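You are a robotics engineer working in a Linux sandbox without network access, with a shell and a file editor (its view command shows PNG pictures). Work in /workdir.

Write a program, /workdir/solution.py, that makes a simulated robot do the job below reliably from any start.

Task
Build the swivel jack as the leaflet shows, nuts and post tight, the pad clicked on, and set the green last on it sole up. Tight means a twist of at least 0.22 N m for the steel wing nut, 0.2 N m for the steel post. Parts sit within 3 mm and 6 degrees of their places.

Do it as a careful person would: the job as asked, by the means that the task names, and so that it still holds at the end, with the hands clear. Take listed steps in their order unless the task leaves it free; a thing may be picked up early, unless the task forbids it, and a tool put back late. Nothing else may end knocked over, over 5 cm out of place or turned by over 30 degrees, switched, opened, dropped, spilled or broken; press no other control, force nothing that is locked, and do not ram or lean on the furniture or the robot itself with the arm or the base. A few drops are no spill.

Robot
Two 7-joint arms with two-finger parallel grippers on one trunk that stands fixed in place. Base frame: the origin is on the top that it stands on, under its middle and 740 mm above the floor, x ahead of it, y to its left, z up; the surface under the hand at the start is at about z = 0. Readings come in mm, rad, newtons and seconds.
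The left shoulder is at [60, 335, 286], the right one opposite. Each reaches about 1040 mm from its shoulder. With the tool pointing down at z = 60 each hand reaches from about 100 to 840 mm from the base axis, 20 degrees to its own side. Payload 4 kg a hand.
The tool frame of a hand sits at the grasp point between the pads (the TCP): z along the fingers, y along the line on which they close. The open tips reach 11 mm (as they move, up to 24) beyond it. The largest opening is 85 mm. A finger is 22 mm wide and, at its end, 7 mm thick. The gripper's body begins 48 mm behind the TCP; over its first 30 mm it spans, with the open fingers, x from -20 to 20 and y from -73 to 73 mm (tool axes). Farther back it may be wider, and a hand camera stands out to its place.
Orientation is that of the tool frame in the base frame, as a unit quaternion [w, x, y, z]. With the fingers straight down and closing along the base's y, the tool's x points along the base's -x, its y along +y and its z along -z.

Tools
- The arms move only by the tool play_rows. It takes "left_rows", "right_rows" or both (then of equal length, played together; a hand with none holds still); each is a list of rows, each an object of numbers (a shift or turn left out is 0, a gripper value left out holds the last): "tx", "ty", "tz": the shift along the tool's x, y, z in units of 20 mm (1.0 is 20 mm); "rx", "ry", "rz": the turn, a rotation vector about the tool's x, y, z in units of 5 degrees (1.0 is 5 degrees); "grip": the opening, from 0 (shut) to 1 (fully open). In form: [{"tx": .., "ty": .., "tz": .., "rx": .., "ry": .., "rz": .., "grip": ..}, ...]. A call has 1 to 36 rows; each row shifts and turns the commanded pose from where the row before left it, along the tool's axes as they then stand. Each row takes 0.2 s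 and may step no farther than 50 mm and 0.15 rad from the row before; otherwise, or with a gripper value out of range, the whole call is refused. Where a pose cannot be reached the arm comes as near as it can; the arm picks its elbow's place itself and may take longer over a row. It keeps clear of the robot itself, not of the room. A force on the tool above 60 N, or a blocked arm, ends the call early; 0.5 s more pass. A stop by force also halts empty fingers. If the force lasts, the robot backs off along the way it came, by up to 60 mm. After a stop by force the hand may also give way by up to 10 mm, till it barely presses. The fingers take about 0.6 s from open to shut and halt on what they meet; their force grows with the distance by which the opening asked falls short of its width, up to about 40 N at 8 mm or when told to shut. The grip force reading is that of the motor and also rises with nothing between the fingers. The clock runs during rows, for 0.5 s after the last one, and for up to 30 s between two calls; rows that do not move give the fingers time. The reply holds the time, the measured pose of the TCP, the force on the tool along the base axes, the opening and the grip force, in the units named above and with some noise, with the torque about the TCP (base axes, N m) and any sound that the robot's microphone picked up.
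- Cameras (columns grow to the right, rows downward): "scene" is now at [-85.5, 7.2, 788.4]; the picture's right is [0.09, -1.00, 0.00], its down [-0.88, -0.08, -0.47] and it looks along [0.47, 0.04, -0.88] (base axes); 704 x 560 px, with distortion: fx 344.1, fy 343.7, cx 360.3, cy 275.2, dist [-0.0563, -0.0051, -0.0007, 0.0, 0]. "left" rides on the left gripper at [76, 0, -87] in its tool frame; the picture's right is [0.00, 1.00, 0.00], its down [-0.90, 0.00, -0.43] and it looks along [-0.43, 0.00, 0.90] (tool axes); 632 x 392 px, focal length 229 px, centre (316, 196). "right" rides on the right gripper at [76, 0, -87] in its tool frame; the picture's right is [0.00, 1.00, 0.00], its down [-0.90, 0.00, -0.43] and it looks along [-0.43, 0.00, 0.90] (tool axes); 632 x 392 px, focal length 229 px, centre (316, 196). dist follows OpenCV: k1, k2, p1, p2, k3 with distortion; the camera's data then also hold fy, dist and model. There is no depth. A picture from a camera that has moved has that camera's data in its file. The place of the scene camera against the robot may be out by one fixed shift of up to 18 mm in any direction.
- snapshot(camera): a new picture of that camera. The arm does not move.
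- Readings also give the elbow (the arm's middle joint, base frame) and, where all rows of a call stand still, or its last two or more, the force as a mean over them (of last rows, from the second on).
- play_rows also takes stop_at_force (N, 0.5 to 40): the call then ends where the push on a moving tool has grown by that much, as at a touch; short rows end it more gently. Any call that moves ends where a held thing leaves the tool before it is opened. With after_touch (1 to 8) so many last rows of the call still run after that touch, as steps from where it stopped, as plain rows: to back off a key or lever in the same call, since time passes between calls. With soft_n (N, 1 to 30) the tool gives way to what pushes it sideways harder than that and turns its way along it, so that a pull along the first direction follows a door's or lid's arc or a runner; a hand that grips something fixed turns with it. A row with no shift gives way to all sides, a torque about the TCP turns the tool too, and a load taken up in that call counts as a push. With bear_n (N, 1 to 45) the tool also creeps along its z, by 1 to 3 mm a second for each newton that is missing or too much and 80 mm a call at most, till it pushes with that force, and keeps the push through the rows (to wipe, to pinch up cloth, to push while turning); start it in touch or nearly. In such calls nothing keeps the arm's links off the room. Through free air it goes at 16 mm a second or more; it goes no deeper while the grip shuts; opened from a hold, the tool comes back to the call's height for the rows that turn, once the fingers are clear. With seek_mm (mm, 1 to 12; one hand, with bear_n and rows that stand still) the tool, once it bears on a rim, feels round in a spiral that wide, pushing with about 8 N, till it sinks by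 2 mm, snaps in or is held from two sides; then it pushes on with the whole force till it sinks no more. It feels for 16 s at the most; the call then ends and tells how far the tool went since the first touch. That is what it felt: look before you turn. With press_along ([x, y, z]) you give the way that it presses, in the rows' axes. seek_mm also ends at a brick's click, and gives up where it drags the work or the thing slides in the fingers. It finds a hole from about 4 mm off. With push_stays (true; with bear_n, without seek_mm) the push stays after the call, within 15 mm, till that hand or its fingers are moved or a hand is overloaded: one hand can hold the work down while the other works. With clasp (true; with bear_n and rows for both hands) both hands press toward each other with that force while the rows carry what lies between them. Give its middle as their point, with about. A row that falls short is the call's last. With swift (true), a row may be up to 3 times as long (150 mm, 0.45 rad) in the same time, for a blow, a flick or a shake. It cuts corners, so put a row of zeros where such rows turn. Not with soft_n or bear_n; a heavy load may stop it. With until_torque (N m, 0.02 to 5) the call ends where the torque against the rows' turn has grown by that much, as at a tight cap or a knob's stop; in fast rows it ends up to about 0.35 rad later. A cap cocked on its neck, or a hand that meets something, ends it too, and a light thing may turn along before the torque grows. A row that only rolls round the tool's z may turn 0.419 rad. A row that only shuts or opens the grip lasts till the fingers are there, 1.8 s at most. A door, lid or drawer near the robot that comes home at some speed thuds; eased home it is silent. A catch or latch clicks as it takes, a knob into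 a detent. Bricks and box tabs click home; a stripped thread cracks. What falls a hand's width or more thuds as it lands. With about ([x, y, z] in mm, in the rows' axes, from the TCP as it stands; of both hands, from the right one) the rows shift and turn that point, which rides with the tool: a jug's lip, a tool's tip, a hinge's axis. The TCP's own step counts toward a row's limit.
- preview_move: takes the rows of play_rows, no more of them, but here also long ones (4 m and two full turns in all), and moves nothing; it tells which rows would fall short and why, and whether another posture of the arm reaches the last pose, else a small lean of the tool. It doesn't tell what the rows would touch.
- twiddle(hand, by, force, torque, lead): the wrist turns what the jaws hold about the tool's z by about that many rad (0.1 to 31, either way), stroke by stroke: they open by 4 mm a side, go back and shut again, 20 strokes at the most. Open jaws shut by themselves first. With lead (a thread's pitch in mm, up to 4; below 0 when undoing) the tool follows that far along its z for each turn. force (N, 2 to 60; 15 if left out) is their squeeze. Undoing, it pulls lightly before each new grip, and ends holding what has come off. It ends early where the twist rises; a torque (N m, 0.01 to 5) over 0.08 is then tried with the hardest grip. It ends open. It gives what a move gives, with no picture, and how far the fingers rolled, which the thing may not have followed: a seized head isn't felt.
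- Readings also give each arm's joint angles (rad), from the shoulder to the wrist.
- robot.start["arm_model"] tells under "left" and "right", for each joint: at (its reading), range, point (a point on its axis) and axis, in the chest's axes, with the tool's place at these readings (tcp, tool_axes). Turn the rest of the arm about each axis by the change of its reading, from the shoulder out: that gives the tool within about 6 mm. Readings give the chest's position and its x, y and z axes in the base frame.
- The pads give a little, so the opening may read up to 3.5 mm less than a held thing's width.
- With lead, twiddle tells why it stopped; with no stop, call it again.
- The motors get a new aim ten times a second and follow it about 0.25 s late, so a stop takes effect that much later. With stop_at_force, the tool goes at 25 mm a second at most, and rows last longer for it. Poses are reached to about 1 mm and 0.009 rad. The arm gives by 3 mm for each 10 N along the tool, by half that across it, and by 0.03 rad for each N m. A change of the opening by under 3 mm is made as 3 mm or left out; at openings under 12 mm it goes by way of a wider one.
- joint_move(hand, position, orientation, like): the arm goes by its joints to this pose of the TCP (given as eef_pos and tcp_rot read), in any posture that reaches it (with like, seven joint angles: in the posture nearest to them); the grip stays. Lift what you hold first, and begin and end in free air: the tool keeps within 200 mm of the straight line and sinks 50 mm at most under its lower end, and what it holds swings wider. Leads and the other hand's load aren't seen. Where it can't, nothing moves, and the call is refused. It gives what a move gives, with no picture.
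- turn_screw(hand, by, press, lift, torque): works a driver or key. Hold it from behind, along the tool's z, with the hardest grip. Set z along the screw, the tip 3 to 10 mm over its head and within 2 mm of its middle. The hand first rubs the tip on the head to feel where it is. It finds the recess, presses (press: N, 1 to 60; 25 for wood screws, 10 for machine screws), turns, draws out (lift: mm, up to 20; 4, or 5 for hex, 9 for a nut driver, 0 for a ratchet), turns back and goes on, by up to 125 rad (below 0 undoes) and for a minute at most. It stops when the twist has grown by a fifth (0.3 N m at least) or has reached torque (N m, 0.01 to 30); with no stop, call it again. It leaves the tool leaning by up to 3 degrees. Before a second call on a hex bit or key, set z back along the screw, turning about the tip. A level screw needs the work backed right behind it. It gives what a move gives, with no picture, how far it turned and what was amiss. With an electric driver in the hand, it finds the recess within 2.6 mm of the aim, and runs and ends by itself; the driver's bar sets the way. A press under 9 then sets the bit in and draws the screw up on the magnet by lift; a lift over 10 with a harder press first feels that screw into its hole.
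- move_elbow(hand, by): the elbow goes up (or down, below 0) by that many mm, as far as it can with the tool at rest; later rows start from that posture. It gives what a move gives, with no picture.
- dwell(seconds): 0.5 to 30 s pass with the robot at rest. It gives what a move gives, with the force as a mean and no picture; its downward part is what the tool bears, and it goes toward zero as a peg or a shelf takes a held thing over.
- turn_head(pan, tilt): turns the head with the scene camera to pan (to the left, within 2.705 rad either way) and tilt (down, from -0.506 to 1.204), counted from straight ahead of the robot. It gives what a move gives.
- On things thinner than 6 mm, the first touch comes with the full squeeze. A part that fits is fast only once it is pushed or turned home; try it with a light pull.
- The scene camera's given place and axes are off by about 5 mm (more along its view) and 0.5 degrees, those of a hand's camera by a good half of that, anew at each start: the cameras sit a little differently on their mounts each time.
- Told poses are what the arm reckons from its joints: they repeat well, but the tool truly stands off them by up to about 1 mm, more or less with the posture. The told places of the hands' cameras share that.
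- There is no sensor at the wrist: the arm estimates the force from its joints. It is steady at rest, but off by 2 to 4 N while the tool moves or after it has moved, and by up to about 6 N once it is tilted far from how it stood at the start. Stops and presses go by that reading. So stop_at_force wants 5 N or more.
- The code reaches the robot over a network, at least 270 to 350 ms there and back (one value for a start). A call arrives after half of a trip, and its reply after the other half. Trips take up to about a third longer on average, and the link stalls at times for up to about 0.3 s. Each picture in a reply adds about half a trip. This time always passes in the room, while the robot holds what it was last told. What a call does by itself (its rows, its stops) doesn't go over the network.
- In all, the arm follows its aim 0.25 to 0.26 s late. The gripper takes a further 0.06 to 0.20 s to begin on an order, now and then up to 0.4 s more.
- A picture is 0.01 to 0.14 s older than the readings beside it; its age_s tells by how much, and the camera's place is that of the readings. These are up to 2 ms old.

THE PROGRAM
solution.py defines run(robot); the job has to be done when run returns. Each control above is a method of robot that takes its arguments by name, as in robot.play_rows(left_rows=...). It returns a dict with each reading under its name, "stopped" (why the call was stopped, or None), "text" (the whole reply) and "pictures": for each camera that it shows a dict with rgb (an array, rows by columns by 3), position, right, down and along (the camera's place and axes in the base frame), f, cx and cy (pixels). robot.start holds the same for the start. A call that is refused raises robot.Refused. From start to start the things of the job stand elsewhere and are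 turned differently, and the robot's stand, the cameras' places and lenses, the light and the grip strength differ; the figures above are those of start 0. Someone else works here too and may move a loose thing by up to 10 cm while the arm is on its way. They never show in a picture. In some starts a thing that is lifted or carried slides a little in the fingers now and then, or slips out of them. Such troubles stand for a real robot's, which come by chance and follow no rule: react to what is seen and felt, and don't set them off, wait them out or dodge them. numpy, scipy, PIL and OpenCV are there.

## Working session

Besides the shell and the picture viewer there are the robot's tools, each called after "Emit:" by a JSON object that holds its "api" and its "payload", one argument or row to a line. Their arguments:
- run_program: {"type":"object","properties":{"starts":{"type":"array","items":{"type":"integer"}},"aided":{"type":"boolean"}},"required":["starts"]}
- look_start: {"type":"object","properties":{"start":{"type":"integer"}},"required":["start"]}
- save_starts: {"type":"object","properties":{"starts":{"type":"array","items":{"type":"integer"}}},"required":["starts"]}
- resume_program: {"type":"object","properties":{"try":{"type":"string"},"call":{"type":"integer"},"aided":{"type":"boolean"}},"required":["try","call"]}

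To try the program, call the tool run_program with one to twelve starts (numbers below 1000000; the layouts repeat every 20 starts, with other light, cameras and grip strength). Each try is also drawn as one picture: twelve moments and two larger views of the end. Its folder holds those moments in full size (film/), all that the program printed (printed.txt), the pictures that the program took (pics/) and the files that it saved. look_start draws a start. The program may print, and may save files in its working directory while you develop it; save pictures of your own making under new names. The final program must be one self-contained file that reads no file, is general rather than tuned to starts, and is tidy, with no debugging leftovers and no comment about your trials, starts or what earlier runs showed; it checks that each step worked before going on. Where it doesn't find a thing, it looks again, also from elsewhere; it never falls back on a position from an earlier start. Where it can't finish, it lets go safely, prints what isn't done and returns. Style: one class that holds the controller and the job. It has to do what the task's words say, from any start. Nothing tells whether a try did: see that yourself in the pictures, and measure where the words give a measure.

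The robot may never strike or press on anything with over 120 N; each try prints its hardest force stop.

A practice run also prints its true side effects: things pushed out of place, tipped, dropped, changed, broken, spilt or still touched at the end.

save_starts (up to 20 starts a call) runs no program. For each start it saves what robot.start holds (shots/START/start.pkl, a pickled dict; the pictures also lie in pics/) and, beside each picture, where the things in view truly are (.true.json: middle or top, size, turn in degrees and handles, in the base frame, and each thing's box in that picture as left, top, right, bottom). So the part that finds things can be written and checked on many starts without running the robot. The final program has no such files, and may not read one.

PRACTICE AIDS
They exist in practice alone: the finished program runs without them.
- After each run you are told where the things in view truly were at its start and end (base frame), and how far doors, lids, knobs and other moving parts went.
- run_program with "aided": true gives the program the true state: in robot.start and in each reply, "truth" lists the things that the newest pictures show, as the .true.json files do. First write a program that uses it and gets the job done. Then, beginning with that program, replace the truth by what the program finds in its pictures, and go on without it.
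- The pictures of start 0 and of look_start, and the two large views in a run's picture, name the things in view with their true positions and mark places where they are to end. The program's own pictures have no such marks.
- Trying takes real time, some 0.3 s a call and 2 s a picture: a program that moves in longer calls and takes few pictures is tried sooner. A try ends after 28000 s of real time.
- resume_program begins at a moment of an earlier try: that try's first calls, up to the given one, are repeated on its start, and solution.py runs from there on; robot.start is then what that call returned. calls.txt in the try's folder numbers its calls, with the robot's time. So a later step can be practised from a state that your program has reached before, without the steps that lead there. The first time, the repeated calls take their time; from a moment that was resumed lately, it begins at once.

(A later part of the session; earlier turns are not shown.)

View /workdir/view/a.png

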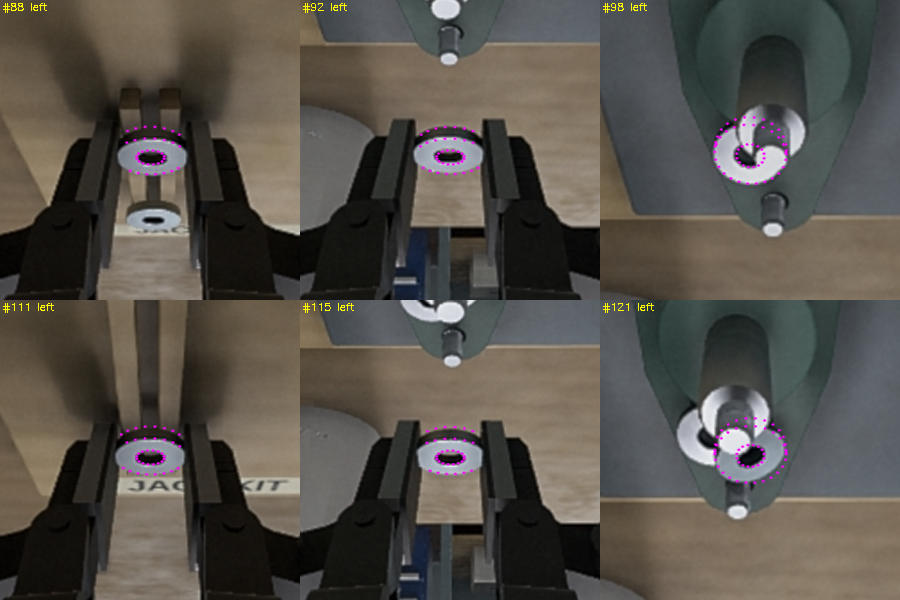

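```bash
cd /workdir; wc -l src/*.py; ls runs | tail -30; cat src/i_put.py
```

```text
   181 src/a_geo.py
   125 src/b_kit.py
   148 src/c_vis.py
    87 src/d_find.py
   165 src/e_arm.py
   351 src/g_class.py
   243 src/h_job.py
   584 src/i_put.py
   125 src/k_build.py
     4 src/z_run.py
  2013 total
017_start23
017_start24
017_start25
017_start26
017_start27
017_start28
017_start29
018_start24
019_start30
019_start31
019_start32
019_start33
019_start34
019_start35
019_start36
019_start37
019_start38
019_start39
020_start30
020_start31
020_start33
020_start36
020_start37
020_start38
021_start30
021_start31
021_start33
021_start36
021_start38
021_start39
    def descend(self, hand, goal, opening):
        """Comes straight down to the goal with the fingers at that opening, unless they meet something."""
        start = self.aimed[hand]
        above = shifted(goal, (start[2, 3] - goal[2, 3] - 5) * UP)
        self.follow(hand, between(start, above, 5, 4) + between(above, goal, 5), opening, stop_at_force=9)

    def press_wings(self, hand, nut):
        """Tips a wing nut from its hub, on which it would roll over in the grip, onto both of its wings."""
        T = self.aliases(nut)[0]
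        outward = unit(T[:3, 2] * (1, 1, 0))
        spot = apply(T, (0, 1.8, 17)) + 11 * outward + finger_tip(22) * UP
        ends = [shifted(pointing_down(heading(outward) + turn), spot) for turn in (0, 180)]
        for end in sorted(ends, key=lambda end: abs(winding(hand, end))):
            over, near, touch = (shifted(end, z * UP - 4 * outward) for z in (45, 14, 5))
            if self.fits_at(hand, end, 22, self.obstacles(nut)) and self.travel(hand, over, [end], 22):
                self.follow(hand, between(self.aimed[hand], near, 5) + between(near, touch, 2) + between(touch, end, 2),
                            stop_at_force=9)
                self.rise(hand, 40, 10)
                nut.T, nut.views = T, []
                return True
        return False

    def take(self, thing, plan):
        """Grips the thing as planned, looks how it sits in the fingers and lifts it. False if they do not find it."""
        hand = plan.hand
        self.descend(hand, plan.at, plan.opening)
        if self.height_over(hand, plan.at) < 3:
            slip = apply(inverse(self.tool(hand)), plan.at[:3, 3]) * (1, 0, 1)
            self.set_opening(hand, 0)
            if -5 < self.width(hand) - plan.width < 3:
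                view, tool, planned = self.look(hand), self.tool(hand), shifted(inverse(plan.grip), slip)
                seen = inverse(tool) @ fit(thing.shape, tool @ planned, [view], (1.5, 1, 0.3, 0.2, 1, 0.3),
                                           (6, 4, 3, 2, 2), axes=tool[:3, :3])
                if plan.pinpointed and (np.array(gap(seen, planned)) < (2.5, 4)).all():
                    seen = shifted(planned, (0, (seen - planned)[1, 3], 0))
                thing.grip = plan.grip
                self.note_held(hand, thing, seen, view)
                self.rise(hand, 40, 15)
                return self.holding(hand)
            self.set_opening(hand, plan.opening)
        self.shun(hand, plan.at)
        self.rise(hand, 60)
        return False

    def note_held(self, hand, thing, in_hand, view):
        thing.hand, thing.in_hand, thing.width, self.held[hand] = hand, in_hand, self.width(hand), thing
        thing.seems = self.seeming(hand, in_hand, view, (5, 4, 3, 2, 2))[1]

    def gripping(self, hand):
        return self.held[hand] is not None and abs(self.width(hand) - self.held[hand].width) < 4

    def holding(self, hand):
        """Whether the hand still holds its thing as it took it. One that has fallen is forgotten, to be found anew."""
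        thing = self.held[hand]
        if thing and not self.gripping(hand):
            self.set_opening(hand, 0)
            if self.width(hand) < 2:
                thing.T, thing.hand, self.held[hand] = self.tool(hand) @ thing.in_hand, None, None
                self.forget(thing)
        return self.gripping(hand)

    def carried(self):
        return [(thing.shape, self.tool(hand) @ thing.in_hand) for hand, thing in self.held.items() if thing]

    def seeming(self, hand, start, view, reaches):
        """The edge support and the pose in the hand that best fits the view, if the thing is free to slide."""
        shape, tool = self.held[hand].shape, self.tool(hand)
        T = fit(shape, tool @ start, [view], (5, 1, 5, 0.2, 8, 0.3), reaches, axes=tool[:3, :3])
        return edge_support(shape, T, [view]), inverse(tool) @ T

    def regard(self, hand, view):
        """Follows the held thing if the view shows that it has slid in the fingers since it was last seen."""
        thing = self.held[hand]
        support, seems = self.seeming(hand, thing.seems, view, (3, 2, 2))
        rival, elsewhere = self.seeming(hand, thing.seems, view, (14, 10, 7, 5, 4, 3, 2, 2))
        if rival > 0.05 + 1.2 * support:
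            seems = elsewhere
        before, after = (apply(T, thing.shape.corners) for T in (thing.seems, seems))
        if np.linalg.norm(np.cross(unit(before - CAMERA), after - before), axis=1).mean() > 0.9:
            thing.in_hand, thing.seems = seems @ inverse(thing.seems) @ thing.in_hand, seems

    def move_bed(self, T):
        self.bed.T = T
        for thing in self.things:
            if thing.built and thing is not self.bed:
                thing.T = T @ thing.on_bed

    def refit_bed(self, view):
        """Measures the bed again in a new view. False if it is not there."""
        others = self.obstacles(self.bed) + self.carried()
        level = pose((*self.bed.T[:2, 3], BED_LEVEL), (0, 0, heading(self.bed.T[:3, 0])))
        T = fit(BED, level, [view], (1.5, 1.5, 0.3, 0.01, 0.01, 0.3), (5, 3, 2, 2), others)
        if edge_support(BED, T, [view], others) < 0.3:
            far = fit(BED, level, [view], (15, 15, 0.3, 0.01, 0.01, 10), (24, 18, 12, 8, 5, 3, 2, 2), others)
            T = max((T, far), key=lambda T: edge_support(BED, T, [view], others) - 0.06 * (T is far))
        self.move_bed(T)
        return edge_support(BED, T, [view], others) > 0.2

    def refit(self, view, thing):
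        """Measures a built part again where it sits on the bed. The swivel arm may have swung round."""
        if thing is self.bed:
            return
        shape, others, T = thing.shape, self.in_front_of(thing), self.bed.T @ thing.on_bed
        if thing.name == "swivel arm" and edge_support(shape, T, [view], others) < 0.2:
            T = T @ spin(max(range(-60, 61), key=lambda turn: edge_support(shape, T @ spin(turn), [view], others)
                             - 0.08 * bool(turn)))
        thing.T = fit(shape, T, [view], (0.4, 0.4, 0.02, 0.01, 0.01, 0.5), (3, 2, 2), others)
        thing.on_bed = inverse(self.bed.T) @ thing.T

    def in_front_of(self, thing):
        return self.carried() + (self.obstacles(thing) if self.knows(thing) else [])

    def find_bed_again(self, hand):
        view = self.look_at(hand, self.bed.T[:3, 3], distance=330)
        T = self.find_bed(view) if view and not self.refit_bed(view) else None
        if T is not None:
            self.move_bed(T @ spin(180 * (gap(T, self.bed.T)[1] > 90)))

    def sight(self, hand, place, goal):
        """Measures the held thing and what it goes onto with the hand's own camera. False if the bed has moved off."""
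        view, base = self.look(hand), place.on
        self.regard(hand, view)
        if not self.refit_bed(view):
            self.find_bed_again(hand)
            return False
        self.refit(view, base)
        if place.fine and slant_of(goal) < 15:
            forward = unit(self.tool(hand)[:3, 0] * (1, 1, 0))
            T, share = self.pinpoint(hand, base.shape, base.T, view, lambda: self.in_front_of(base))
            base.T = shifted(T, -(share @ forward) * forward)
        return True

    def aim(self, hand, place, seat):
        """Looks at the held thing over its place. Returns the tool's pose that seats it, or None."""
        thing = self.held[hand]
        goal = seat @ inverse(thing.in_hand)
        over = self.hover(hand, goal, place.entry + 36)
        if not self.travel(hand, over, [goal, *rolled(goal, place.sweep, 60)]) or not self.holding(hand):
            return None
        if not place.on:
            return goal
        if not place.sight(hand, place, goal) or not self.holding(hand):
            return None
        exact = place.seats()[0]
        turn = yaw_between(exact, self.tool(hand) @ thing.in_hand)
        if place.keyed:
            turn = place.keyed * round(turn / place.keyed)
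        return pose(exact[:3, 3], (spin(turn) @ exact)[:3, :3]) @ inverse(thing.in_hand)

    def centre(self, hand, goal):
        """Takes out what the tool is off sideways from the goal."""
        off = (goal - self.tool(hand))[:3, 3] * (1, 1, 0)
        if 0.25 < np.linalg.norm(off) < 2:
            self.glide(hand, shifted(self.aimed[hand], off))

    def lower(self, hand, goal, entry, end, force):
        """Lowers the held thing until the tool is `end` above the goal or meets something."""
        if not self.glide(hand, shifted(goal, (entry + 3) * UP), 12):
            off = 0.5 * (goal - self.tool(hand))[:3, 3] * (1, 1, 0)
            inside, last = (shifted(goal, off + z * UP) for z in (max(entry - 4, end), end))
            self.follow(hand, between(self.aimed[hand], inside, 1.2) + between(inside, last, 5), stop_at_force=force)

    def height_over(self, hand, goal):
        return self.tool(hand)[2, 3] - goal[2, 3]

    def press(self, hand, force, **options):
        """Pushes straight down with that force."""
        return self.follow(hand, [self.aimed[hand]] * 3, bear_n=force,
                           press_along=(-self.aimed[hand][2, :3]).tolist(), **options)

    def slide_in(self, hand, place, goal):
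        """Slides the held thing onto its shaft or into its hole, feeling for it if need be."""
        self.lower(hand, goal, place.entry, -0.7, 9)
        nearly = min(6, place.entry / 2)
        for width in (4, 6):
            if self.height_over(hand, goal) > nearly and self.holding(hand):
                self.rise(hand, 2)
                self.press(hand, 14, seek_mm=width)
        return self.height_over(hand, goal) < nearly and self.holding(hand)

    def start_in(self, hand, place, goal):
        """Just starts the held thing in its hole or on its stud, from where it slides down by itself.

        Where it meets the rim it is lifted and tried a little aside, mostly in the direction that the camera tells worst.
        """
        axes = spin(heading(goal[:3, 1]))[:3, [1, 0]]
        for aside in ((0, 0), (1.6, 0), (-1.6, 0), (3.2, 0), (-3.2, 0), (0.8, 1.4), (-0.8, -1.4), (-0.8, 1.4), (0.8, -1.4)):
            spot = shifted(goal, axes @ aside)
            self.lower(hand, spot, place.entry, place.drop, 6)
            if not self.holding(hand):
                break
            if self.height_over(hand, spot) < (place.drop + place.entry) / 2 + 0.4:
                self.centre(hand, spot)
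                return True
            self.rise(hand, place.entry + 4 - (self.aimed[hand] - spot)[2, 3])
        return False

    def set_down(self, hand, place, goal):
        self.lower(hand, goal, 4, place.drop / 2 - 0.5, 6)
        return self.holding(hand)

    def holds_fast(self, hand):
        """Whether the held thing withstands a light pull."""
        start = self.tool(hand)
        for _ in range(5):
            if self.force(hand)[2] > -7 and self.height_over(hand, start) < 3.5:
                self.rise(hand, 2)
        fast = self.force(hand)[2] < -7 and self.holding(hand)
        self.rise(hand, GIVE * self.force(hand)[2] - self.height_over(hand, start))
        return fast

    def twist(self, hand):
        """The torque that the fingers were holding, found by opening them."""
        before = self.reading[hand + "_moment"][2]
        self.set_opening(hand, self.held[hand].width + 8)
        return before - self.reading[hand + "_moment"][2]

    def stroke(self, hand):
        """How far the tool can roll on from here, if it is then to roll back by half a turn; 0 if not at all."""
        start = self.aimed[hand]
        return next((angle for angle in (180, 165, 195, 150, 210, 120, 90, 60) if self.in_reach(
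            hand, [start, *rolled(start, angle, 45), *rolled(start @ spin(angle), -180, 45)])), 0)

    def regrip(self, hand, thread):
        """Opens, rolls back by half a turn and grips again. Returns how far the next stroke can go, if at all."""
        start = pose(thread.at, upright(self.aimed[hand])[:3, :3])
        if self.follow(hand, [self.aimed[hand], start, *rolled(start, -180)], self.held[hand].width + 8):
            return 0
        self.raise_elbow(hand, 130)
        if np.linalg.norm(self.tool(hand)[:3, 3] - thread.at) > 1.8:
            self.aimed[hand] = self.tool(hand)
            self.glide(hand, pose(thread.at, self.aimed[hand][:3, :3]))
        self.set_opening(hand, 0)
        return self.stroke(hand)

    def wind(self, hand, thread, angle, step, **options):
        """Turns the gripped thing clockwise along its thread. Returns the part of the angle that is left."""
        first = self.tool(hand)
        self.follow(hand, rolled(self.aimed[hand], angle, step), **options)
        done = (90 - yaw_between(first, self.tool(hand))) % 360 - 90
        thread.depth -= LEAD * done / 360
        if done > 140:
            thread.at[:2] += 0.4 * ((first + self.tool(hand))[:2, 3] / 2 - thread.at[:2])
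        return angle - done

    def screw_on(self, hand, place, goal):
        """Starts the held thing on its thread, unless it is on it already, and tightens it."""
        thing, angle = self.held[hand], place.sweep
        hold = thing.shape.holds[0]
        thing.grip = pose((hold.frame[2, 3] - hold.depth + finger_tip(hold.width)) * UP, thing.grip[:3, :3])
        thread = Record(at=(goal @ thing.in_hand)[:3, 3] + (thing.grip[2, 3] + place.drop) * UP, depth=0)
        if self.height_over(hand, goal) > place.entry + 10:
            self.lower(hand, goal, place.entry, 0, 7)
        else:
            angle = self.stroke(hand)
            if self.holds_fast(hand):
                return self.tighten(hand, thread, angle)
        for _ in range(3):
            if not (angle and self.holding(hand) and self.height_over(hand, goal) < place.entry + 4):
                break
            turning = rolled(self.aimed[hand] @ thing.in_hand, -angle, 10)
            self.follow(hand, [T @ inverse(thing.in_hand) for T in turning], bear_n=5)
            thread.depth = self.height_over(hand, goal)
            if self.gripping(hand) and self.holds_fast(hand):
                return self.tighten(hand, thread, 0)
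            angle = self.gripping(hand) and self.regrip(hand, thread)
        if self.held[hand] and not self.gripping(hand):
            self.let_go(hand, 50)
        return False

    def tighten(self, hand, thread, left):
        """Runs the thing down its thread in half turns, slowly at the end, until it withstands the twist."""
< truncated lines 315-356 >
..., [shifted(arm.T @ grip, -16 * UP)], FULLY_OPEN):
                continue
            view = self.look(hand)
            self.refit_bed(view)
            self.refit(view, arm)
            swivel = yaw_between(self.bed.T, arm.T)
            arc = [self.bed.T @ home @ spin(turn) @ grip for turn in np.linspace(swivel, 0, 2 + int(abs(swivel) / 3))]
            goal = shifted(arc[-1], -16 * UP)
            self.follow(hand, between(self.aimed[hand], arc[0], 5), 45, stop_at_force=9)
            self.set_opening(hand, 0)
            if self.width(hand) > 10:
                self.follow(hand, arc[1:] + between(arc[-1], goal, 2), stop_at_force=9)
                if self.height_over(hand, goal) > 8:
                    self.press(hand, 10, seek_mm=3)
                self.set_opening(hand, 30)
            self.rise(hand, 60)
            if self.seated(pin, hand, self.bed.T @ pose((INDEX, 0, 20))):
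                arm.on_bed = home
                self.move_bed(self.bed.T)
                return True
        return False

    def let_go(self, hand, rise):
        thing = self.held[hand]
        thing.T = self.settled(thing.shape, self.levelled(thing.shape, self.tool(hand) @ thing.in_hand))
        thing.hand, thing.views, self.held[hand] = None, [], None
        self.set_opening(hand, thing.width + 9)
        self.rise(hand, rise)

    def seated(self, thing, hand, T):
        """Looks, if need be from another side, whether the thing sits at T, and if so counts it as built."""
        thing.on_bed = inverse(self.bed.T) @ T
        for again in (False, True):
            view = self.look_at(hand, T[:3, 3], distance=200 + thing.shape.radius) if again else self.look(hand)
            if view is not None:
                thing.built = True
                self.refit_bed(view)
                self.refit(view, thing)
                thing.built = edge_support(thing.shape, thing.T, [view], self.obstacles(thing)) > 0.16
                if thing.built:
                    return True
        return False

    def complete(self, hand, place, goal):
        """Fixes the held thing in its place, lets go and checks it. If that fails, the hand may still hold it."""
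        thing = self.held[hand]
        seat = goal @ thing.in_hand
        if not place.fix(hand, place, goal):
            self.rise(hand, place.entry + 15, 5)
            return False
        turn = spin(yaw_between(goal, self.tool(hand)))
        self.let_go(hand, place.entry - place.drop + 45)
        return not place.on or place.finish(thing, hand, pose(seat[:3, 3], (turn @ seat)[:3, :3]))

    def deliver(self, hand, seat, place):
        """Takes the held thing to the place and puts it there, from another side if the first does not serve."""
        thing = self.held[hand]
        for _ in range(place.tries):
            goal = self.aim(hand, place, seat)
            if goal is not None:
                seat = goal @ thing.in_hand
                if slant_of(goal) > place.slant + 5:
                    break
                if self.complete(hand, place, goal):
                    return True
                if place.fine:
                    break
            if not self.holding(hand):
                break
            grip = inverse(thing.in_hand)
            self.shun(hand, seat @ grip)
            seat = (self.landing(hand, thing, place, grip, thing.width, self.tool(hand)) or (0, seat))[1]
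        return False

    def perch(self, hand, thing, place):
        """Looks for the thing anywhere on the shaft or thread of its place. Returns its pose, or None."""
        shape, landing = thing.shape, self.landing(hand, thing, place, thing.grip, thing.width, self.tool(hand))
        if not landing or not self.travel(hand, self.hover(hand, landing[1] @ thing.grip, place.entry + 40),
                                          opening=thing.width + 18):
            return None
        view = self.look(hand)
        self.refit_bed(view)
        place.on.T = self.bed.T @ getattr(place.on, "on_bed", np.eye(4))
        others, yaws = self.obstacles(), range(0, place.keyed or shape.period or 1, 360 if place.keyed else 10)
        poses = [shifted(place.seats()[0] @ spin(yaw), z * UP) for yaw in yaws for z in range(0, place.entry + 3, 2)]
        poses = sorted(poses, key=lambda T: -edge_support(shape, T, [view], others))[:4]
        poses = [fit(shape, T, [view], (0.5, 0.5, 1.5, 3, 3, 5), (3, 2, 2), others) for T in poses]
        T = max(poses, key=lambda T: edge_support(shape, T, [view], others))
        return T if edge_support(shape, T, [view], others) > 0.24 else None

    def rescue(self, hand, thing, place):
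        """Goes on with a thing that has left the fingers over its place and has stayed on its shaft or thread."""
        for _ in range(3):
            if self.held[hand] or np.linalg.norm((thing.T - place.seats()[0])[:2, 3]) > 25:
                break
            self.forget(thing)
            T = self.perch(hand, thing, place)
            if T is None:
                break
            self.things.append(thing)
            seat = place.seats()[0]
            thing.T, height = T, T[2, 3] - seat[2, 3]
            seats = [seat @ spin(yaw_between(seat, T) + yaw) for yaw in range(0, 360, thing.shape.period or 15)]
            if height < 3 and not place.sweep:
                if place.finish(thing, hand, seats[0]):
                    return True
                continue
            goal = min((seat @ thing.grip for seat in seats), key=lambda goal: abs(
                winding(hand, goal) - place.sweep / 2) + 30 * strain_at(hand, goal))
            at = shifted(goal, max(height, place.drop) * UP)
            if self.go(hand, shifted(at, 40 * UP), [at]) and not self.glide(hand, at, 5, stop_at_force=9):
                self.set_opening(hand, 0)
                if abs(self.width(hand) - thing.width) < 4:
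                    self.note_held(hand, thing, inverse(thing.grip), self.look(hand))
                    if self.complete(hand, place, goal):
                        return True
                    continue
            self.set_opening(hand, thing.width + 18)
            self.rise(hand, 50)
        return False

    def put_down(self, hand):
        """Sets what the hand holds, if anything, on a free spot of the board, about as it hangs in the hand."""
        askew, thing = not self.holding(hand), self.held[hand]
        if thing is None:
            return
        shape, erect = thing.shape, upright(self.tool(hand)) @ thing.in_hand
        rests = [self.levelled(shape, T) for T in (self.tool(hand) @ thing.in_hand, erect)]
        T = next((T for T in rests if slant_of(T @ inverse(thing.in_hand)) < 60), erect)
        if askew:  # it may hang a good deal lower than it was gripped
            self.rise(hand, 30)
            thing.in_hand = inverse(self.tool(hand)) @ T
        for spot, turn in product(self.free_spots(thing), (0, yaw_between(T, thing.T))):
            seat = self.settled(shape, pose(spot) @ spin(turn) @ pose(turn=T[:3, :3]) @ pose(-shape.middle))
            goal = seat @ inverse(thing.in_hand)
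            if clearance(shape, shifted(seat, 3 * UP), self.obstacles(), 1) > 0 and self.travel(
                    hand, self.hover(hand, goal, 25), [goal]):
                break
        lowest = apply(self.tool(hand) @ thing.in_hand, thing.shape.corners)[:, 2].min()
        self.glide(hand, shifted(self.aimed[hand], -(lowest + 30 * askew) * UP), 4, stop_at_force=7)
        self.let_go(hand, 60)

    def pinches(self, thing):
        """Ways to close the fingers on the thing's body just anyhow, as (cost, hand, the tool's pose, width)."""
        points, body = apply(thing.T, thing.shape.skin), apply(thing.T, thing.shape.solids[0].corners.mean(0))
        for yaw, lean, aside in product(range(0, 360, 15), (0, 15, -15, 30, -30), (0, 6, -6)):
            T = shifted(pointing_down(yaw, lean), body) @ pose((aside, 0, -17))
            local = apply(inverse(T), points)
            sides = np.percentile(local[np.abs(local[:, 0]) < 13, 1], (0, 100))
            T, width = T @ pose((0, sides.mean(), 0)), np.ptp(sides)
            if width < FULLY_OPEN - 10:
                tips = apply(T, box((-11, 11), (-width / 2 - 12, 0, width / 2 + 12), (finger_tip(0.7 * width),)))
                lift = (self.floor_under(tips, 1) + 1.5 - tips[:, 2]).max()
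                depth = body[2] + 5 - tips[:, 2].min() - lift
                for hand in HANDS if depth > 1 else ():
                    at = shifted(T, lift * UP)
                    cost = width / 6 + 20 / depth + abs(lean) / 20 + abs(aside) / 8 + overwound(hand, at)
                    yield cost + strain_at(hand, at, shifted(at, 60 * UP)) + 2 * self.wariness(hand, at), hand, at, width

    def shift(self, thing):
        """Takes a thing that no proper grip serves from whichever side there is room, and lays it on a free spot."""
        options = ((hand, at, width) for cost, hand, at, width in sorted(self.pinches(thing), key=lambda way: way[0])
                   if cost < np.inf and self.fits_at(hand, at, width + 10, self.obstacles()))
        for hand, at, width in islice(options, 8):
            self.make_way(hand)
            self.shun(hand, at)
            if self.travel(hand, self.hover(hand, at, 50), [at], width + 10):
                self.descend(hand, at, width + 10)
                self.set_opening(hand, 0)
                if self.width(hand) > 2.5:
                    self.note_held(hand, thing, inverse(self.tool(hand)) @ thing.T, self.look(hand))
                self.rise(hand, 40, 10)
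                self.put_down(hand)
                return

    # ------------------------------------------------------------ places

    def place(self, seats, **more):
        """Where a part can go: its seats, the turn between alike ones (0: any), and how it is put there."""
        usual = dict(on=None, keyed=0, entry=0, drop=0, slant=51, sweep=0, fine=False, tries=3, sight=self.sight,
                     fix=self.slide_in, finish=self.seated)
        return Record(seats=seats, **{**usual, **more})

    def place_on(self, base, x, y, z, entry, offset=np.eye(4), **more):
        """A place over a point of a built part, z above the bed's underside, reached `entry` below first touch."""
        def seats():
            return [pose((*apply(base.T, (x, y, 0))[:2], self.bed.T[2, 3] + z), self.bed.T[:3, :3]) @ offset]
        return self.place(seats, on=base, entry=entry, **more)

    def thread_tip(self, base, *at):
        T = base.T @ pose(at)
        return Record(name="thread", shape=THREAD_TIP, T=T, on_bed=inverse(self.bed.T) @ T)

    def free_spots(self, thing):
        """A few spots on the board with room around them for the thing and a hand, and last its own."""
        shape, others, apart = thing.shape, self.obstacles(thing)[2:], []
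        spots = [apply(self.bed.T, (x, y, 0)) for x in range(-330, 331, 30) for y in range(-45, 166, 30)]
        spots = [(min(np.linalg.norm((apply(T, other.skin) - spot)[:, :2], axis=1).min() for other, T in others), spot)
                 for spot in spots if np.allclose(self.floor_under(spot + turned((shape.radius + 12, 0))), BOARD_TOP, atol=2)]
        spots.sort(key=lambda pair: np.linalg.norm(pair[1][:2] - (380, 0)) / 12 - min(pair[0], shape.radius + 55))
        for room, spot in spots:
            if len(apart) < 4 and room > shape.radius + 12 and all(np.linalg.norm(spot - other) > 80 for other in apart):
                apart.append(spot)
        return [*apart, apply(thing.T, shape.middle)]

    def leading_to(self, place, thing, poses):
        """Those of the poses from which the thing could be taken to the place with little trouble."""
        actual, rated = thing.T, []
        for T in poses:
            thing.T = T
            rated += [(plan.cost, T) for plan in islice(self.plans(thing, place), 1)]
        thing.T = actual
        return [T for cost, T in rated if cost < min(cost for cost, _ in rated) + 1.5]

    def resting_places(self, thing, place):
        """Places on the board from which the thing is easier to take: standing, or else lying another way."""
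        shape, spots = thing.shape, self.free_spots(thing)

        def laid(turns):
            return [self.settled(shape, pose(spot) @ turn @ pose(-shape.middle)) for turn in turns for spot in spots]
        if thing.name != "index pin":
            standing = self.leading_to(place, thing, laid(map(spin, range(0, shape.period or 1, 30))))
            if standing and thing.name == "wing nut" and tilt_of(thing.T) > 45:
                for lean in (24, 36):  # it is let go leaning on its rim, and tips upright
                    leaning = [self.settled(shape, T @ pose(turn=(lean, 0, 0))) for T in standing]
                    place = self.place(lambda seats=leaning: seats, keyed=180, drop=3, slant=67, fix=self.set_down)
                    yield place
            elif standing:
                place = self.place(lambda: standing, keyed=shape.period, fix=self.set_down)
                yield place
        if tilt_of(thing.T) > 45:
            level = self.levelled(shape, self.aliases(thing)[0])
            lying = self.leading_to(place, thing, laid(spin(yaw - heading(level[:3, 2])) @ pose(turn=level[:3, :3])
                                                       for yaw in range(0, 360, 45)))
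            if lying:
                yield self.place(lambda: lying, keyed=360, drop=2, fix=self.set_down)

    def fetch(self, name, place, near):
        """Picks up a part of that name in a grip that suits the place, by way of the board if no one grip serves."""
        stuck = False
        for _ in range(12):
            for hand in HANDS:
                self.put_down(hand)
            thing = self.loose(name, near)
            for target in chain([place], self.resting_places(thing, place)):
                plan = self.approach(thing, target)
                if plan or not self.knows(thing):
                    break
            if plan and self.take(thing, plan):
                if target is place:
                    return thing, plan
                self.deliver(plan.hand, plan.seat, target)
                stuck = False
            elif self.knows(thing) and thing.hand is None:
                if stuck:
                    self.shift(thing)
                self.forget(thing)
                stuck = not stuck
            near = apply(thing.T, thing.shape.middle)
        raise RuntimeError(f"the {name} could not be picked up")

    def fit_part(self, name, place):
        """Fetches a part of that name and puts it in its place."""
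        near = None
        for _ in range(5):
            thing, plan = self.fetch(name, place, near)
            if self.deliver(plan.hand, plan.seat, place) or self.rescue(plan.hand, thing, place):
                return thing
            near = apply(thing.T, thing.shape.middle)
        raise RuntimeError(f"the {name} could not be put in its place")
```

```bash
cd /workdir; sed -n 313,358p src/i_put.py; cat src/h_job.py
```

```text
            self.make_way(hand)
            if not self.travel(hand, shifted(arm.T @ grip, 55 * UP), [shifted(arm.T @ grip, -16 * UP)], FULLY_OPEN):
                continue
            view = self.look(hand)
            self.refit_bed(view)
            self.refit(view, arm)
            swivel = yaw_between(self.bed.T, arm.T)
            arc = [self.bed.T @ home @ spin(turn) @ grip for turn in np.linspace(swivel, 0, 2 + int(abs(swivel) / 3))]
            goal = shifted(arc[-1], -16 * UP)
            self.follow(hand, between(self.aimed[hand], arc[0], 5), 45, stop_at_force=9)
            self.set_opening(hand, 0)
            if self.width(hand) > 10:
                self.follow(hand, arc[1:] + between(arc[-1], goal, 2), stop_at_force=9)
                if self.height_over(hand, goal) > 8:
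                    self.press(hand, 10, seek_mm=3)
                self.set_opening(hand, 30)
            self.rise(hand, 60)
            if self.seated(pin, hand, self.bed.T @ pose((INDEX, 0, 20))):
                arm.on_bed = home
                self.move_bed(self.bed.T)
                return True
        return False

    def let_go(self, hand, rise):
        thing = self.held[hand]
        thing.T = self.settled(thing.shape, self.levelled(thing.shape, self.tool(hand) @ thing.in_hand))
        thing.hand, thing.views, self.held[hand] = None, [], None
        self.set_opening(hand, thing.width + 9)
        self.rise(hand, rise)

    def seated(self, thing, hand, T):
        """Looks, if need be from another side, whether the thing sits at T, and if so counts it as built."""
        thing.on_bed = inverse(self.bed.T) @ T
        for again in (False, True):
            view = self.look_at(hand, T[:3, 3], distance=200 + thing.shape.radius) if again else self.look(hand)
            if view is not None:
                thing.built = True
                self.refit_bed(view)
                self.refit(view, thing)
                thing.built = edge_support(thing.shape, thing.T, [view], self.obstacles(thing)) > 0.16
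                if thing.built:
                    return True
        return False

    def complete(self, hand, place, goal):
        """Fixes the held thing in its place, lets go and checks it. If that fails, the hand may still hold it."""
    def survey(self):
        """Finds the bed, calibrates both hand cameras on it and notes where the parts lie."""
        T = self.find_bed(self.view_of("scene", self.robot.start["pictures"]["scene"]))
        for hand, y in product(HANDS, (100, 300, -100)):
            if T is None:
                self.make_way(hand)
                view = self.look_at(hand, (300, y, 20), distance=380)
                T = self.find_bed(view) if view else None
        if T is None:
            raise RuntimeError("the bed plate was not found")
        self.set_out(T)
        views = []
        for hand, side, nearest in (("right", 1, -130), ("left", -1, -30)):
            self.make_way(hand)
            lookouts = [(260 * side, 150, 180, 300), (260 * side, nearest, 180, 300), (20 * side, 0, 180 + 85 * side, 250),
                        (0, 20 - 70 * side, 180, 280), (0, 0, 180 - 85 * side, 250)]
            seen = [self.look_at(hand, apply(T, (x, y, 0)), [yaw, yaw - 25, yaw + 25], distance)
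                    for x, y, yaw, distance in lookouts]
            seen = [view for view in seen if view]
            if len(seen) < 3:
                raise RuntimeError(f"the {hand} hand does not get over the bed plate")
            starts = [T] + [place for place in map(self.find_bed, seen[-3:]) if place is not None]
            starts.append(part_way(starts[-1], starts[min(1, len(starts) - 1)], 0.5))
            T = max((calibrate(BED, start, seen) for start in starts), key=lambda fitted: fitted.support).T
            self.mount[hand] = calibrate(BED, T, seen).mount
            if edge_support(BED, T, seen) < 0.25:
                raise RuntimeError(f"the {hand} camera does not see the bed plate clearly")
            self.set_out(T)
            views += seen
        self.spot(self.missing(), views)
        for name in ("last", "swivel arm", "sleeve", "spindle foot"):  # the tall ones, which a hand could run into
            self.loose(name)

    def loose(self, name, near=None):
        """A loose part of that name; it is searched for from more and more places if none is known."""
        spots = [apply(self.bed.T, (x, y, 0)) for x in (300, 100, -120, -330, 480, -500) for y in (170, 20, -140)]
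        if near is not None:
            spots = 2 * [np.r_[near[:2], 15]] + sorted(spots, key=lambda spot: np.linalg.norm(spot - near))
        views = []
        for number, spot in enumerate([None, *spots]):
            if spot is not None:
                hand = "left" if spot[1] > 150 else "right"
                self.make_way(hand)
                view = self.look_at(hand, spot, list(180 + (-1) ** number * np.array([40, 0, 80, -40])), 250)
                views = (views + [view] * (view is not None))[-3:]
                self.spot(self.missing(), views)
            found = [thing for thing in self.things if thing.name == name and not thing.built]
            if found:
                return max(found, key=lambda thing: thing.score)
        raise RuntimeError(f"the {name} was not found")

    def knows(self, thing):
        return any(thing is other for other in self.things)

    def forget(self, thing):
        self.things = [other for other in self.things if other is not thing]

    def confirm(self, thing, view):
        """Measures a loose thing again with a new view. False if it is no longer there."""
        shape, others, views = thing.shape, self.obstacles(thing), [view, *thing.views[:2]]
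        T = fit(shape, thing.T, [view], (3, 3, 0.5, 1, 1, 5), (6, 4, 3, 2), others)
        score, T = self.measure(shape, T, views, others)
        if score < 0.3:
            score, T = self.measure(shape, T, views, others, True)
        fresh = self.likeness(shape, T, [view], others)
        if fresh < 0.35 and shape.radius < 40:  # it may have rolled since the earlier views
            pixel = project(view, apply(T, shape.body))[0]
            for start in self.guesses(shape, view, evidence_of(view, shape.colour, others), pixel):
                rival, place = self.measure(shape, start, [view], others)
                if rival > max(1.35 * fresh, shape.least):
                    score, fresh, T, views = rival, rival / 1.35, place, [view]
        if fresh < 0.7 * shape.least and edge_support(shape, T, [view], others) < 0.27:
            return False
        thing.T, thing.score, thing.views = T, max(score, 0.01), views
        return True

    def review(self, view, target):
        """Checks the loose things around the target in a new view, and finds again those that have moved.

        A bystander that is neither confirmed nor found elsewhere stays an obstacle, with a score of 0.
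        """
        around = [thing for thing in self.things if not thing.built and thing.hand is None and thing is not target
                  and gap(thing.T, target.T)[0] < 110 + thing.shape.radius
                  and unhidden(view, apply(thing.T, thing.shape.skin[::7]), self.obstacles(thing)).mean() > 0.8]
        doubted = [thing for thing in (*around, target) if not self.confirm(thing, view)]
        for thing in doubted:
            self.forget(thing)
        self.spot(self.missing(), [view])
        for thing in doubted:
            if thing is not target and thing.name in self.missing():
                thing.score = 0.0
                self.things.append(thing)

    # ------------------------------------------------------------ choosing a grip

    def aliases(self, thing):
        """The poses that describe the thing for a grip: a round one with its x downhill, a lying nut on both wings."""
        shape, poses = thing.shape, [thing.T]
        if shape.reversible:
            poses.append(thing.T @ pose(2 * shape.middle * UP, UPSIDE_DOWN))
            poses = [T for T in poses if T[2, 2] > -0.3]
        if not shape.period:
            return [T @ spin(heading(-T[2, :3]) if tilt_of(T) > 1 else -heading(T[:3, 0])) for T in poses]
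        if thing.name == "wing nut" and tilt_of(thing.T) > 60:
            T, rim = thing.T, pose((0, -8.2, 9.8))
            T = shifted(T, 8 * T[2, 0] * T[:3, 0] * (1, 1, 0)) @ spin(heading(T[2, :3]) - 90)
            return [T @ rim @ pose(turn=(max(0, 119 - tilt_of(T)), 0, 0)) @ inverse(rim)]
        return poses

    def grips(self, thing, place):
        """Ways to hold the thing clear of its floor and its seat, as (cost, its pose, the tool in its frame, width)."""
        shape, seat = thing.shape, place.seats()[0]
        under = apply(seat, shape.corners)[:, 2].min() + 2.0 - place.drop
        for T, hold in product(self.aliases(thing), shape.holds):
            line, later, tip = T @ hold.frame, seat @ hold.frame, finger_tip(hold.width)
            lying = tilt_of(line) > 60
            tips = box((-11, 11), np.outer((-1, 1), (hold.width / 2, hold.width / 2 + 15)).ravel(), (tip,))
            for yaw, lean, offset in product(range(0, 360, hold.step), LEANS, (0, 5, -5)):
                grip = pointing_down(yaw, lean) @ pose((offset, 0, (15 if lying else hold.depth) - tip))
                slant, seat_slant = slant_of(line @ grip), slant_of(later @ grip)
                if slant > (hold.slant if lying else 57) or seat_slant > place.slant or offset and (lying or not lean):
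                    continue
                if lying:  # the fingers' lowest corner goes under the middle of the line
                    corner = apply(grip, tips[apply(line @ grip, tips)[:, 2].argmin()])
                    grip = shifted(grip, -corner[2] * min(1, slant / 30) * UP)
                for where, floor in ((later, under), (line, None)):
                    points = apply(where @ grip, tips)
                    floor = self.floor_under(points, 1) + 1 if floor is None else floor
                    way = unit(where[2, :3] - where[2, :3] @ grip[:3, 1] * grip[:3, 1])
                    grip = shifted(grip, way * max(0, *floor - points[:, 2]) / max(0.3, where[2, :3] @ way))
                along = apply(inverse(grip), np.outer(np.linspace(-0.5, 0.5, 21), hold.length * UP))
                held = ((np.abs(along[:, 0]) < 10) & (along[:, 2] < tip)).mean() * hold.length
                if held > 2.2:
                    cost = (seat_slant / 30) ** 2 + (slant / 40) ** 2 + 5 / held + abs(offset) / 25
                    cost += 6 * abs((line @ grip)[2, 1]) * lying + 2 * (hold is not shape.holds[0])
                    yield cost, T, hold.frame @ grip, hold.width

    def shun(self, hand, T):
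        self.shunned.append((hand, T))

    def wariness(self, hand, T):
        """A cost for poses like those at which this hand has failed before, or with the wrist where it was then."""
        return sum(1.2 * (np.array(gap(T, failed)) < (25, 20)).all() + 0.7 * (np.linalg.norm(wrist_of(T) - wrist_of(failed)) < 40)
                   for other, failed in self.shunned if other == hand)

    def fits_at(self, hand, T, opening, others, rises=(0, 12, 30, 55)):
        """Whether the open hand comes down to T without touching anything."""
        return all(clearance(hand_shape(opening), shifted(T, rise * UP), others, 3) > 0.6 for rise in rises)

    def landing(self, hand, thing, place, grip, width, start):
        """The best of the place's seats for this grip, as (cost, the thing's pose there), or None."""
        options, others = [], self.obstacles(thing)
        for seat, yaw in product(place.seats(), range(0, 360, place.keyed or 15)):
            seat = pose(seat[:3, 3], (spin(yaw) @ seat)[:3, :3])
            T = shifted(seat @ grip, place.drop * UP)
            cost = strain_at(hand, T, shifted(T, (place.entry + 40) * UP), *rolled(T, place.sweep, 120))
            cost += abs(winding(hand, T) - place.sweep / 2) / 30 if place.sweep else overwound(hand, T)
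            cost += abs(unwound(hand, start, T)) / 200
            options += [(cost + self.wariness(hand, T), seat, T)] * int(cost < 5)
        for cost, seat, T in sorted(options, key=lambda option: option[0]):
            if self.fits_at(hand, T, width + 7, others) and clearance(
                    thing.shape, shifted(seat, (place.entry + 2) * UP), others, 3) > -1 and all(
                    clearance(hand_shape(width), shifted(S, 30 * UP), self.fixtures[:1], 30) > 18
                    for S in (T, *rolled(T, place.sweep, 45))):
                return cost, seat
        return None

    def plans(self, thing, place):
        """Grips with which one hand can both take the thing and put it in its place, the best first."""
        options, others, landings, ready = [], self.obstacles(thing), {}, []
        for (cost, T, grip, width), hand in product(self.grips(thing, place), HANDS):
            at = T @ grip
            cost += abs(unwound(hand, self.tool(hand), at)) / 200 + gap(self.tool(hand), at)[0] / 500
            options.append((cost + overwound(hand, at), hand, T, grip, width))
        for cost, hand, T, grip, width in sorted(options, key=lambda option: option[0]):
            while ready and ready[0].cost < cost + 0.3:
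                yield ready.pop(0)
            at = T @ grip
            cost += strain_at(hand, at, shifted(at, 60 * UP)) + self.wariness(hand, at)
            key = hand, *grip[2].round(2), round(heading(grip[:3, 1])) * bool(place.keyed)
            if cost == np.inf or landings.get(key, True) is None:
                continue
            spare = next((spare for spare in (18, 11, 6) if self.fits_at(
                hand, at, min(width + spare, FULLY_OPEN), [*others, (thing.shape, T)])), None)
            if spare is not None and self.fits_at(hand, at, width + 2, others, (0.5,)):
                landings[key] = self.landing(hand, thing, place, grip, width, at)
                if landings[key] is not None:
                    ready.append(Record(cost=cost + landings[key][0] + (18 - spare) / 10, hand=hand, at=at, grip=grip,
                                        width=width, opening=width + spare, seat=landings[key][1]))
                    ready.sort(key=lambda plan: plan.cost)
        yield from ready

    # ------------------------------------------------------------ picking up and putting in

    def hover(self, hand, T, least):
        """T raised by at least that much, and until the hand is well clear of everything."""
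        poses = [shifted(T, rise * UP) for rise in least + np.arange(0, 121, 10)]
        return max(poses, key=lambda T: min(12, round(self.room(hand, T, 13) / 2) * 2))

    def rehearsed(self, plan, place):
        """Whether the arm, as it now stands, can go on to the grip and from there to the seat."""
        goal = plan.seat @ plan.grip
        over = shifted(goal, (place.entry + 40) * UP)
        return self.in_reach(plan.hand, [self.aimed[plan.hand], plan.at, *course(
            plan.hand, self.aimed[plan.hand], over, over[2, 3], pace=(90, 30)), goal, *rolled(goal, place.sweep, 60)])

    def approach(self, thing, place):
        """Brings a hand over the thing and measures it from there. Returns the plan, or None if there is none."""
        from_above = False
        for _ in range(8):
            plan = next(self.plans(thing, place), None)
            if plan is None:
                return None
            hand, view = plan.hand, None
            self.make_way(hand)
            if slant_of(plan.at) > 25 and not from_above:
                yaw = yaw_between(pointing_down(0), upright(plan.at))
                view = self.look_at(hand, apply(thing.T, thing.shape.middle), [yaw, yaw + 40, yaw - 40], 190, (0, -15))
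            elif self.travel(hand, self.hover(hand, plan.at, 65), [plan.at], FULLY_OPEN):
                view = self.look(hand)
            else:
                self.shun(hand, plan.at)
            from_above = True
            if view is not None:
                self.review(view, thing)
                if not self.knows(thing):
                    return None
                if thing.name == "wing nut" and 60 < tilt_of(thing.T) < 110:
                    if not self.press_wings(hand, thing):
                        return None
                    continue
                plan = next((plan for plan in islice(self.plans(thing, place), 6) if plan.hand == hand and (
                    gap(plan.at, self.tool(hand))[1] < 13 and np.hypot(*(plan.at - self.tool(hand))[:2, 3]) < 15)), None)
                if plan and self.rehearsed(plan, place):
                    plan.pinpointed = place.fine and slant_of(plan.at) < 15
                    if plan.pinpointed:
                        T, share = self.pinpoint(hand, thing.shape, thing.T, view, lambda: self.obstacles(thing))
                        plan.at = shifted(plan.at, (T - thing.T)[:3, 3] - share)
                    return plan
                if plan:
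                    self.shun(hand, plan.seat @ plan.grip)
        return None
```

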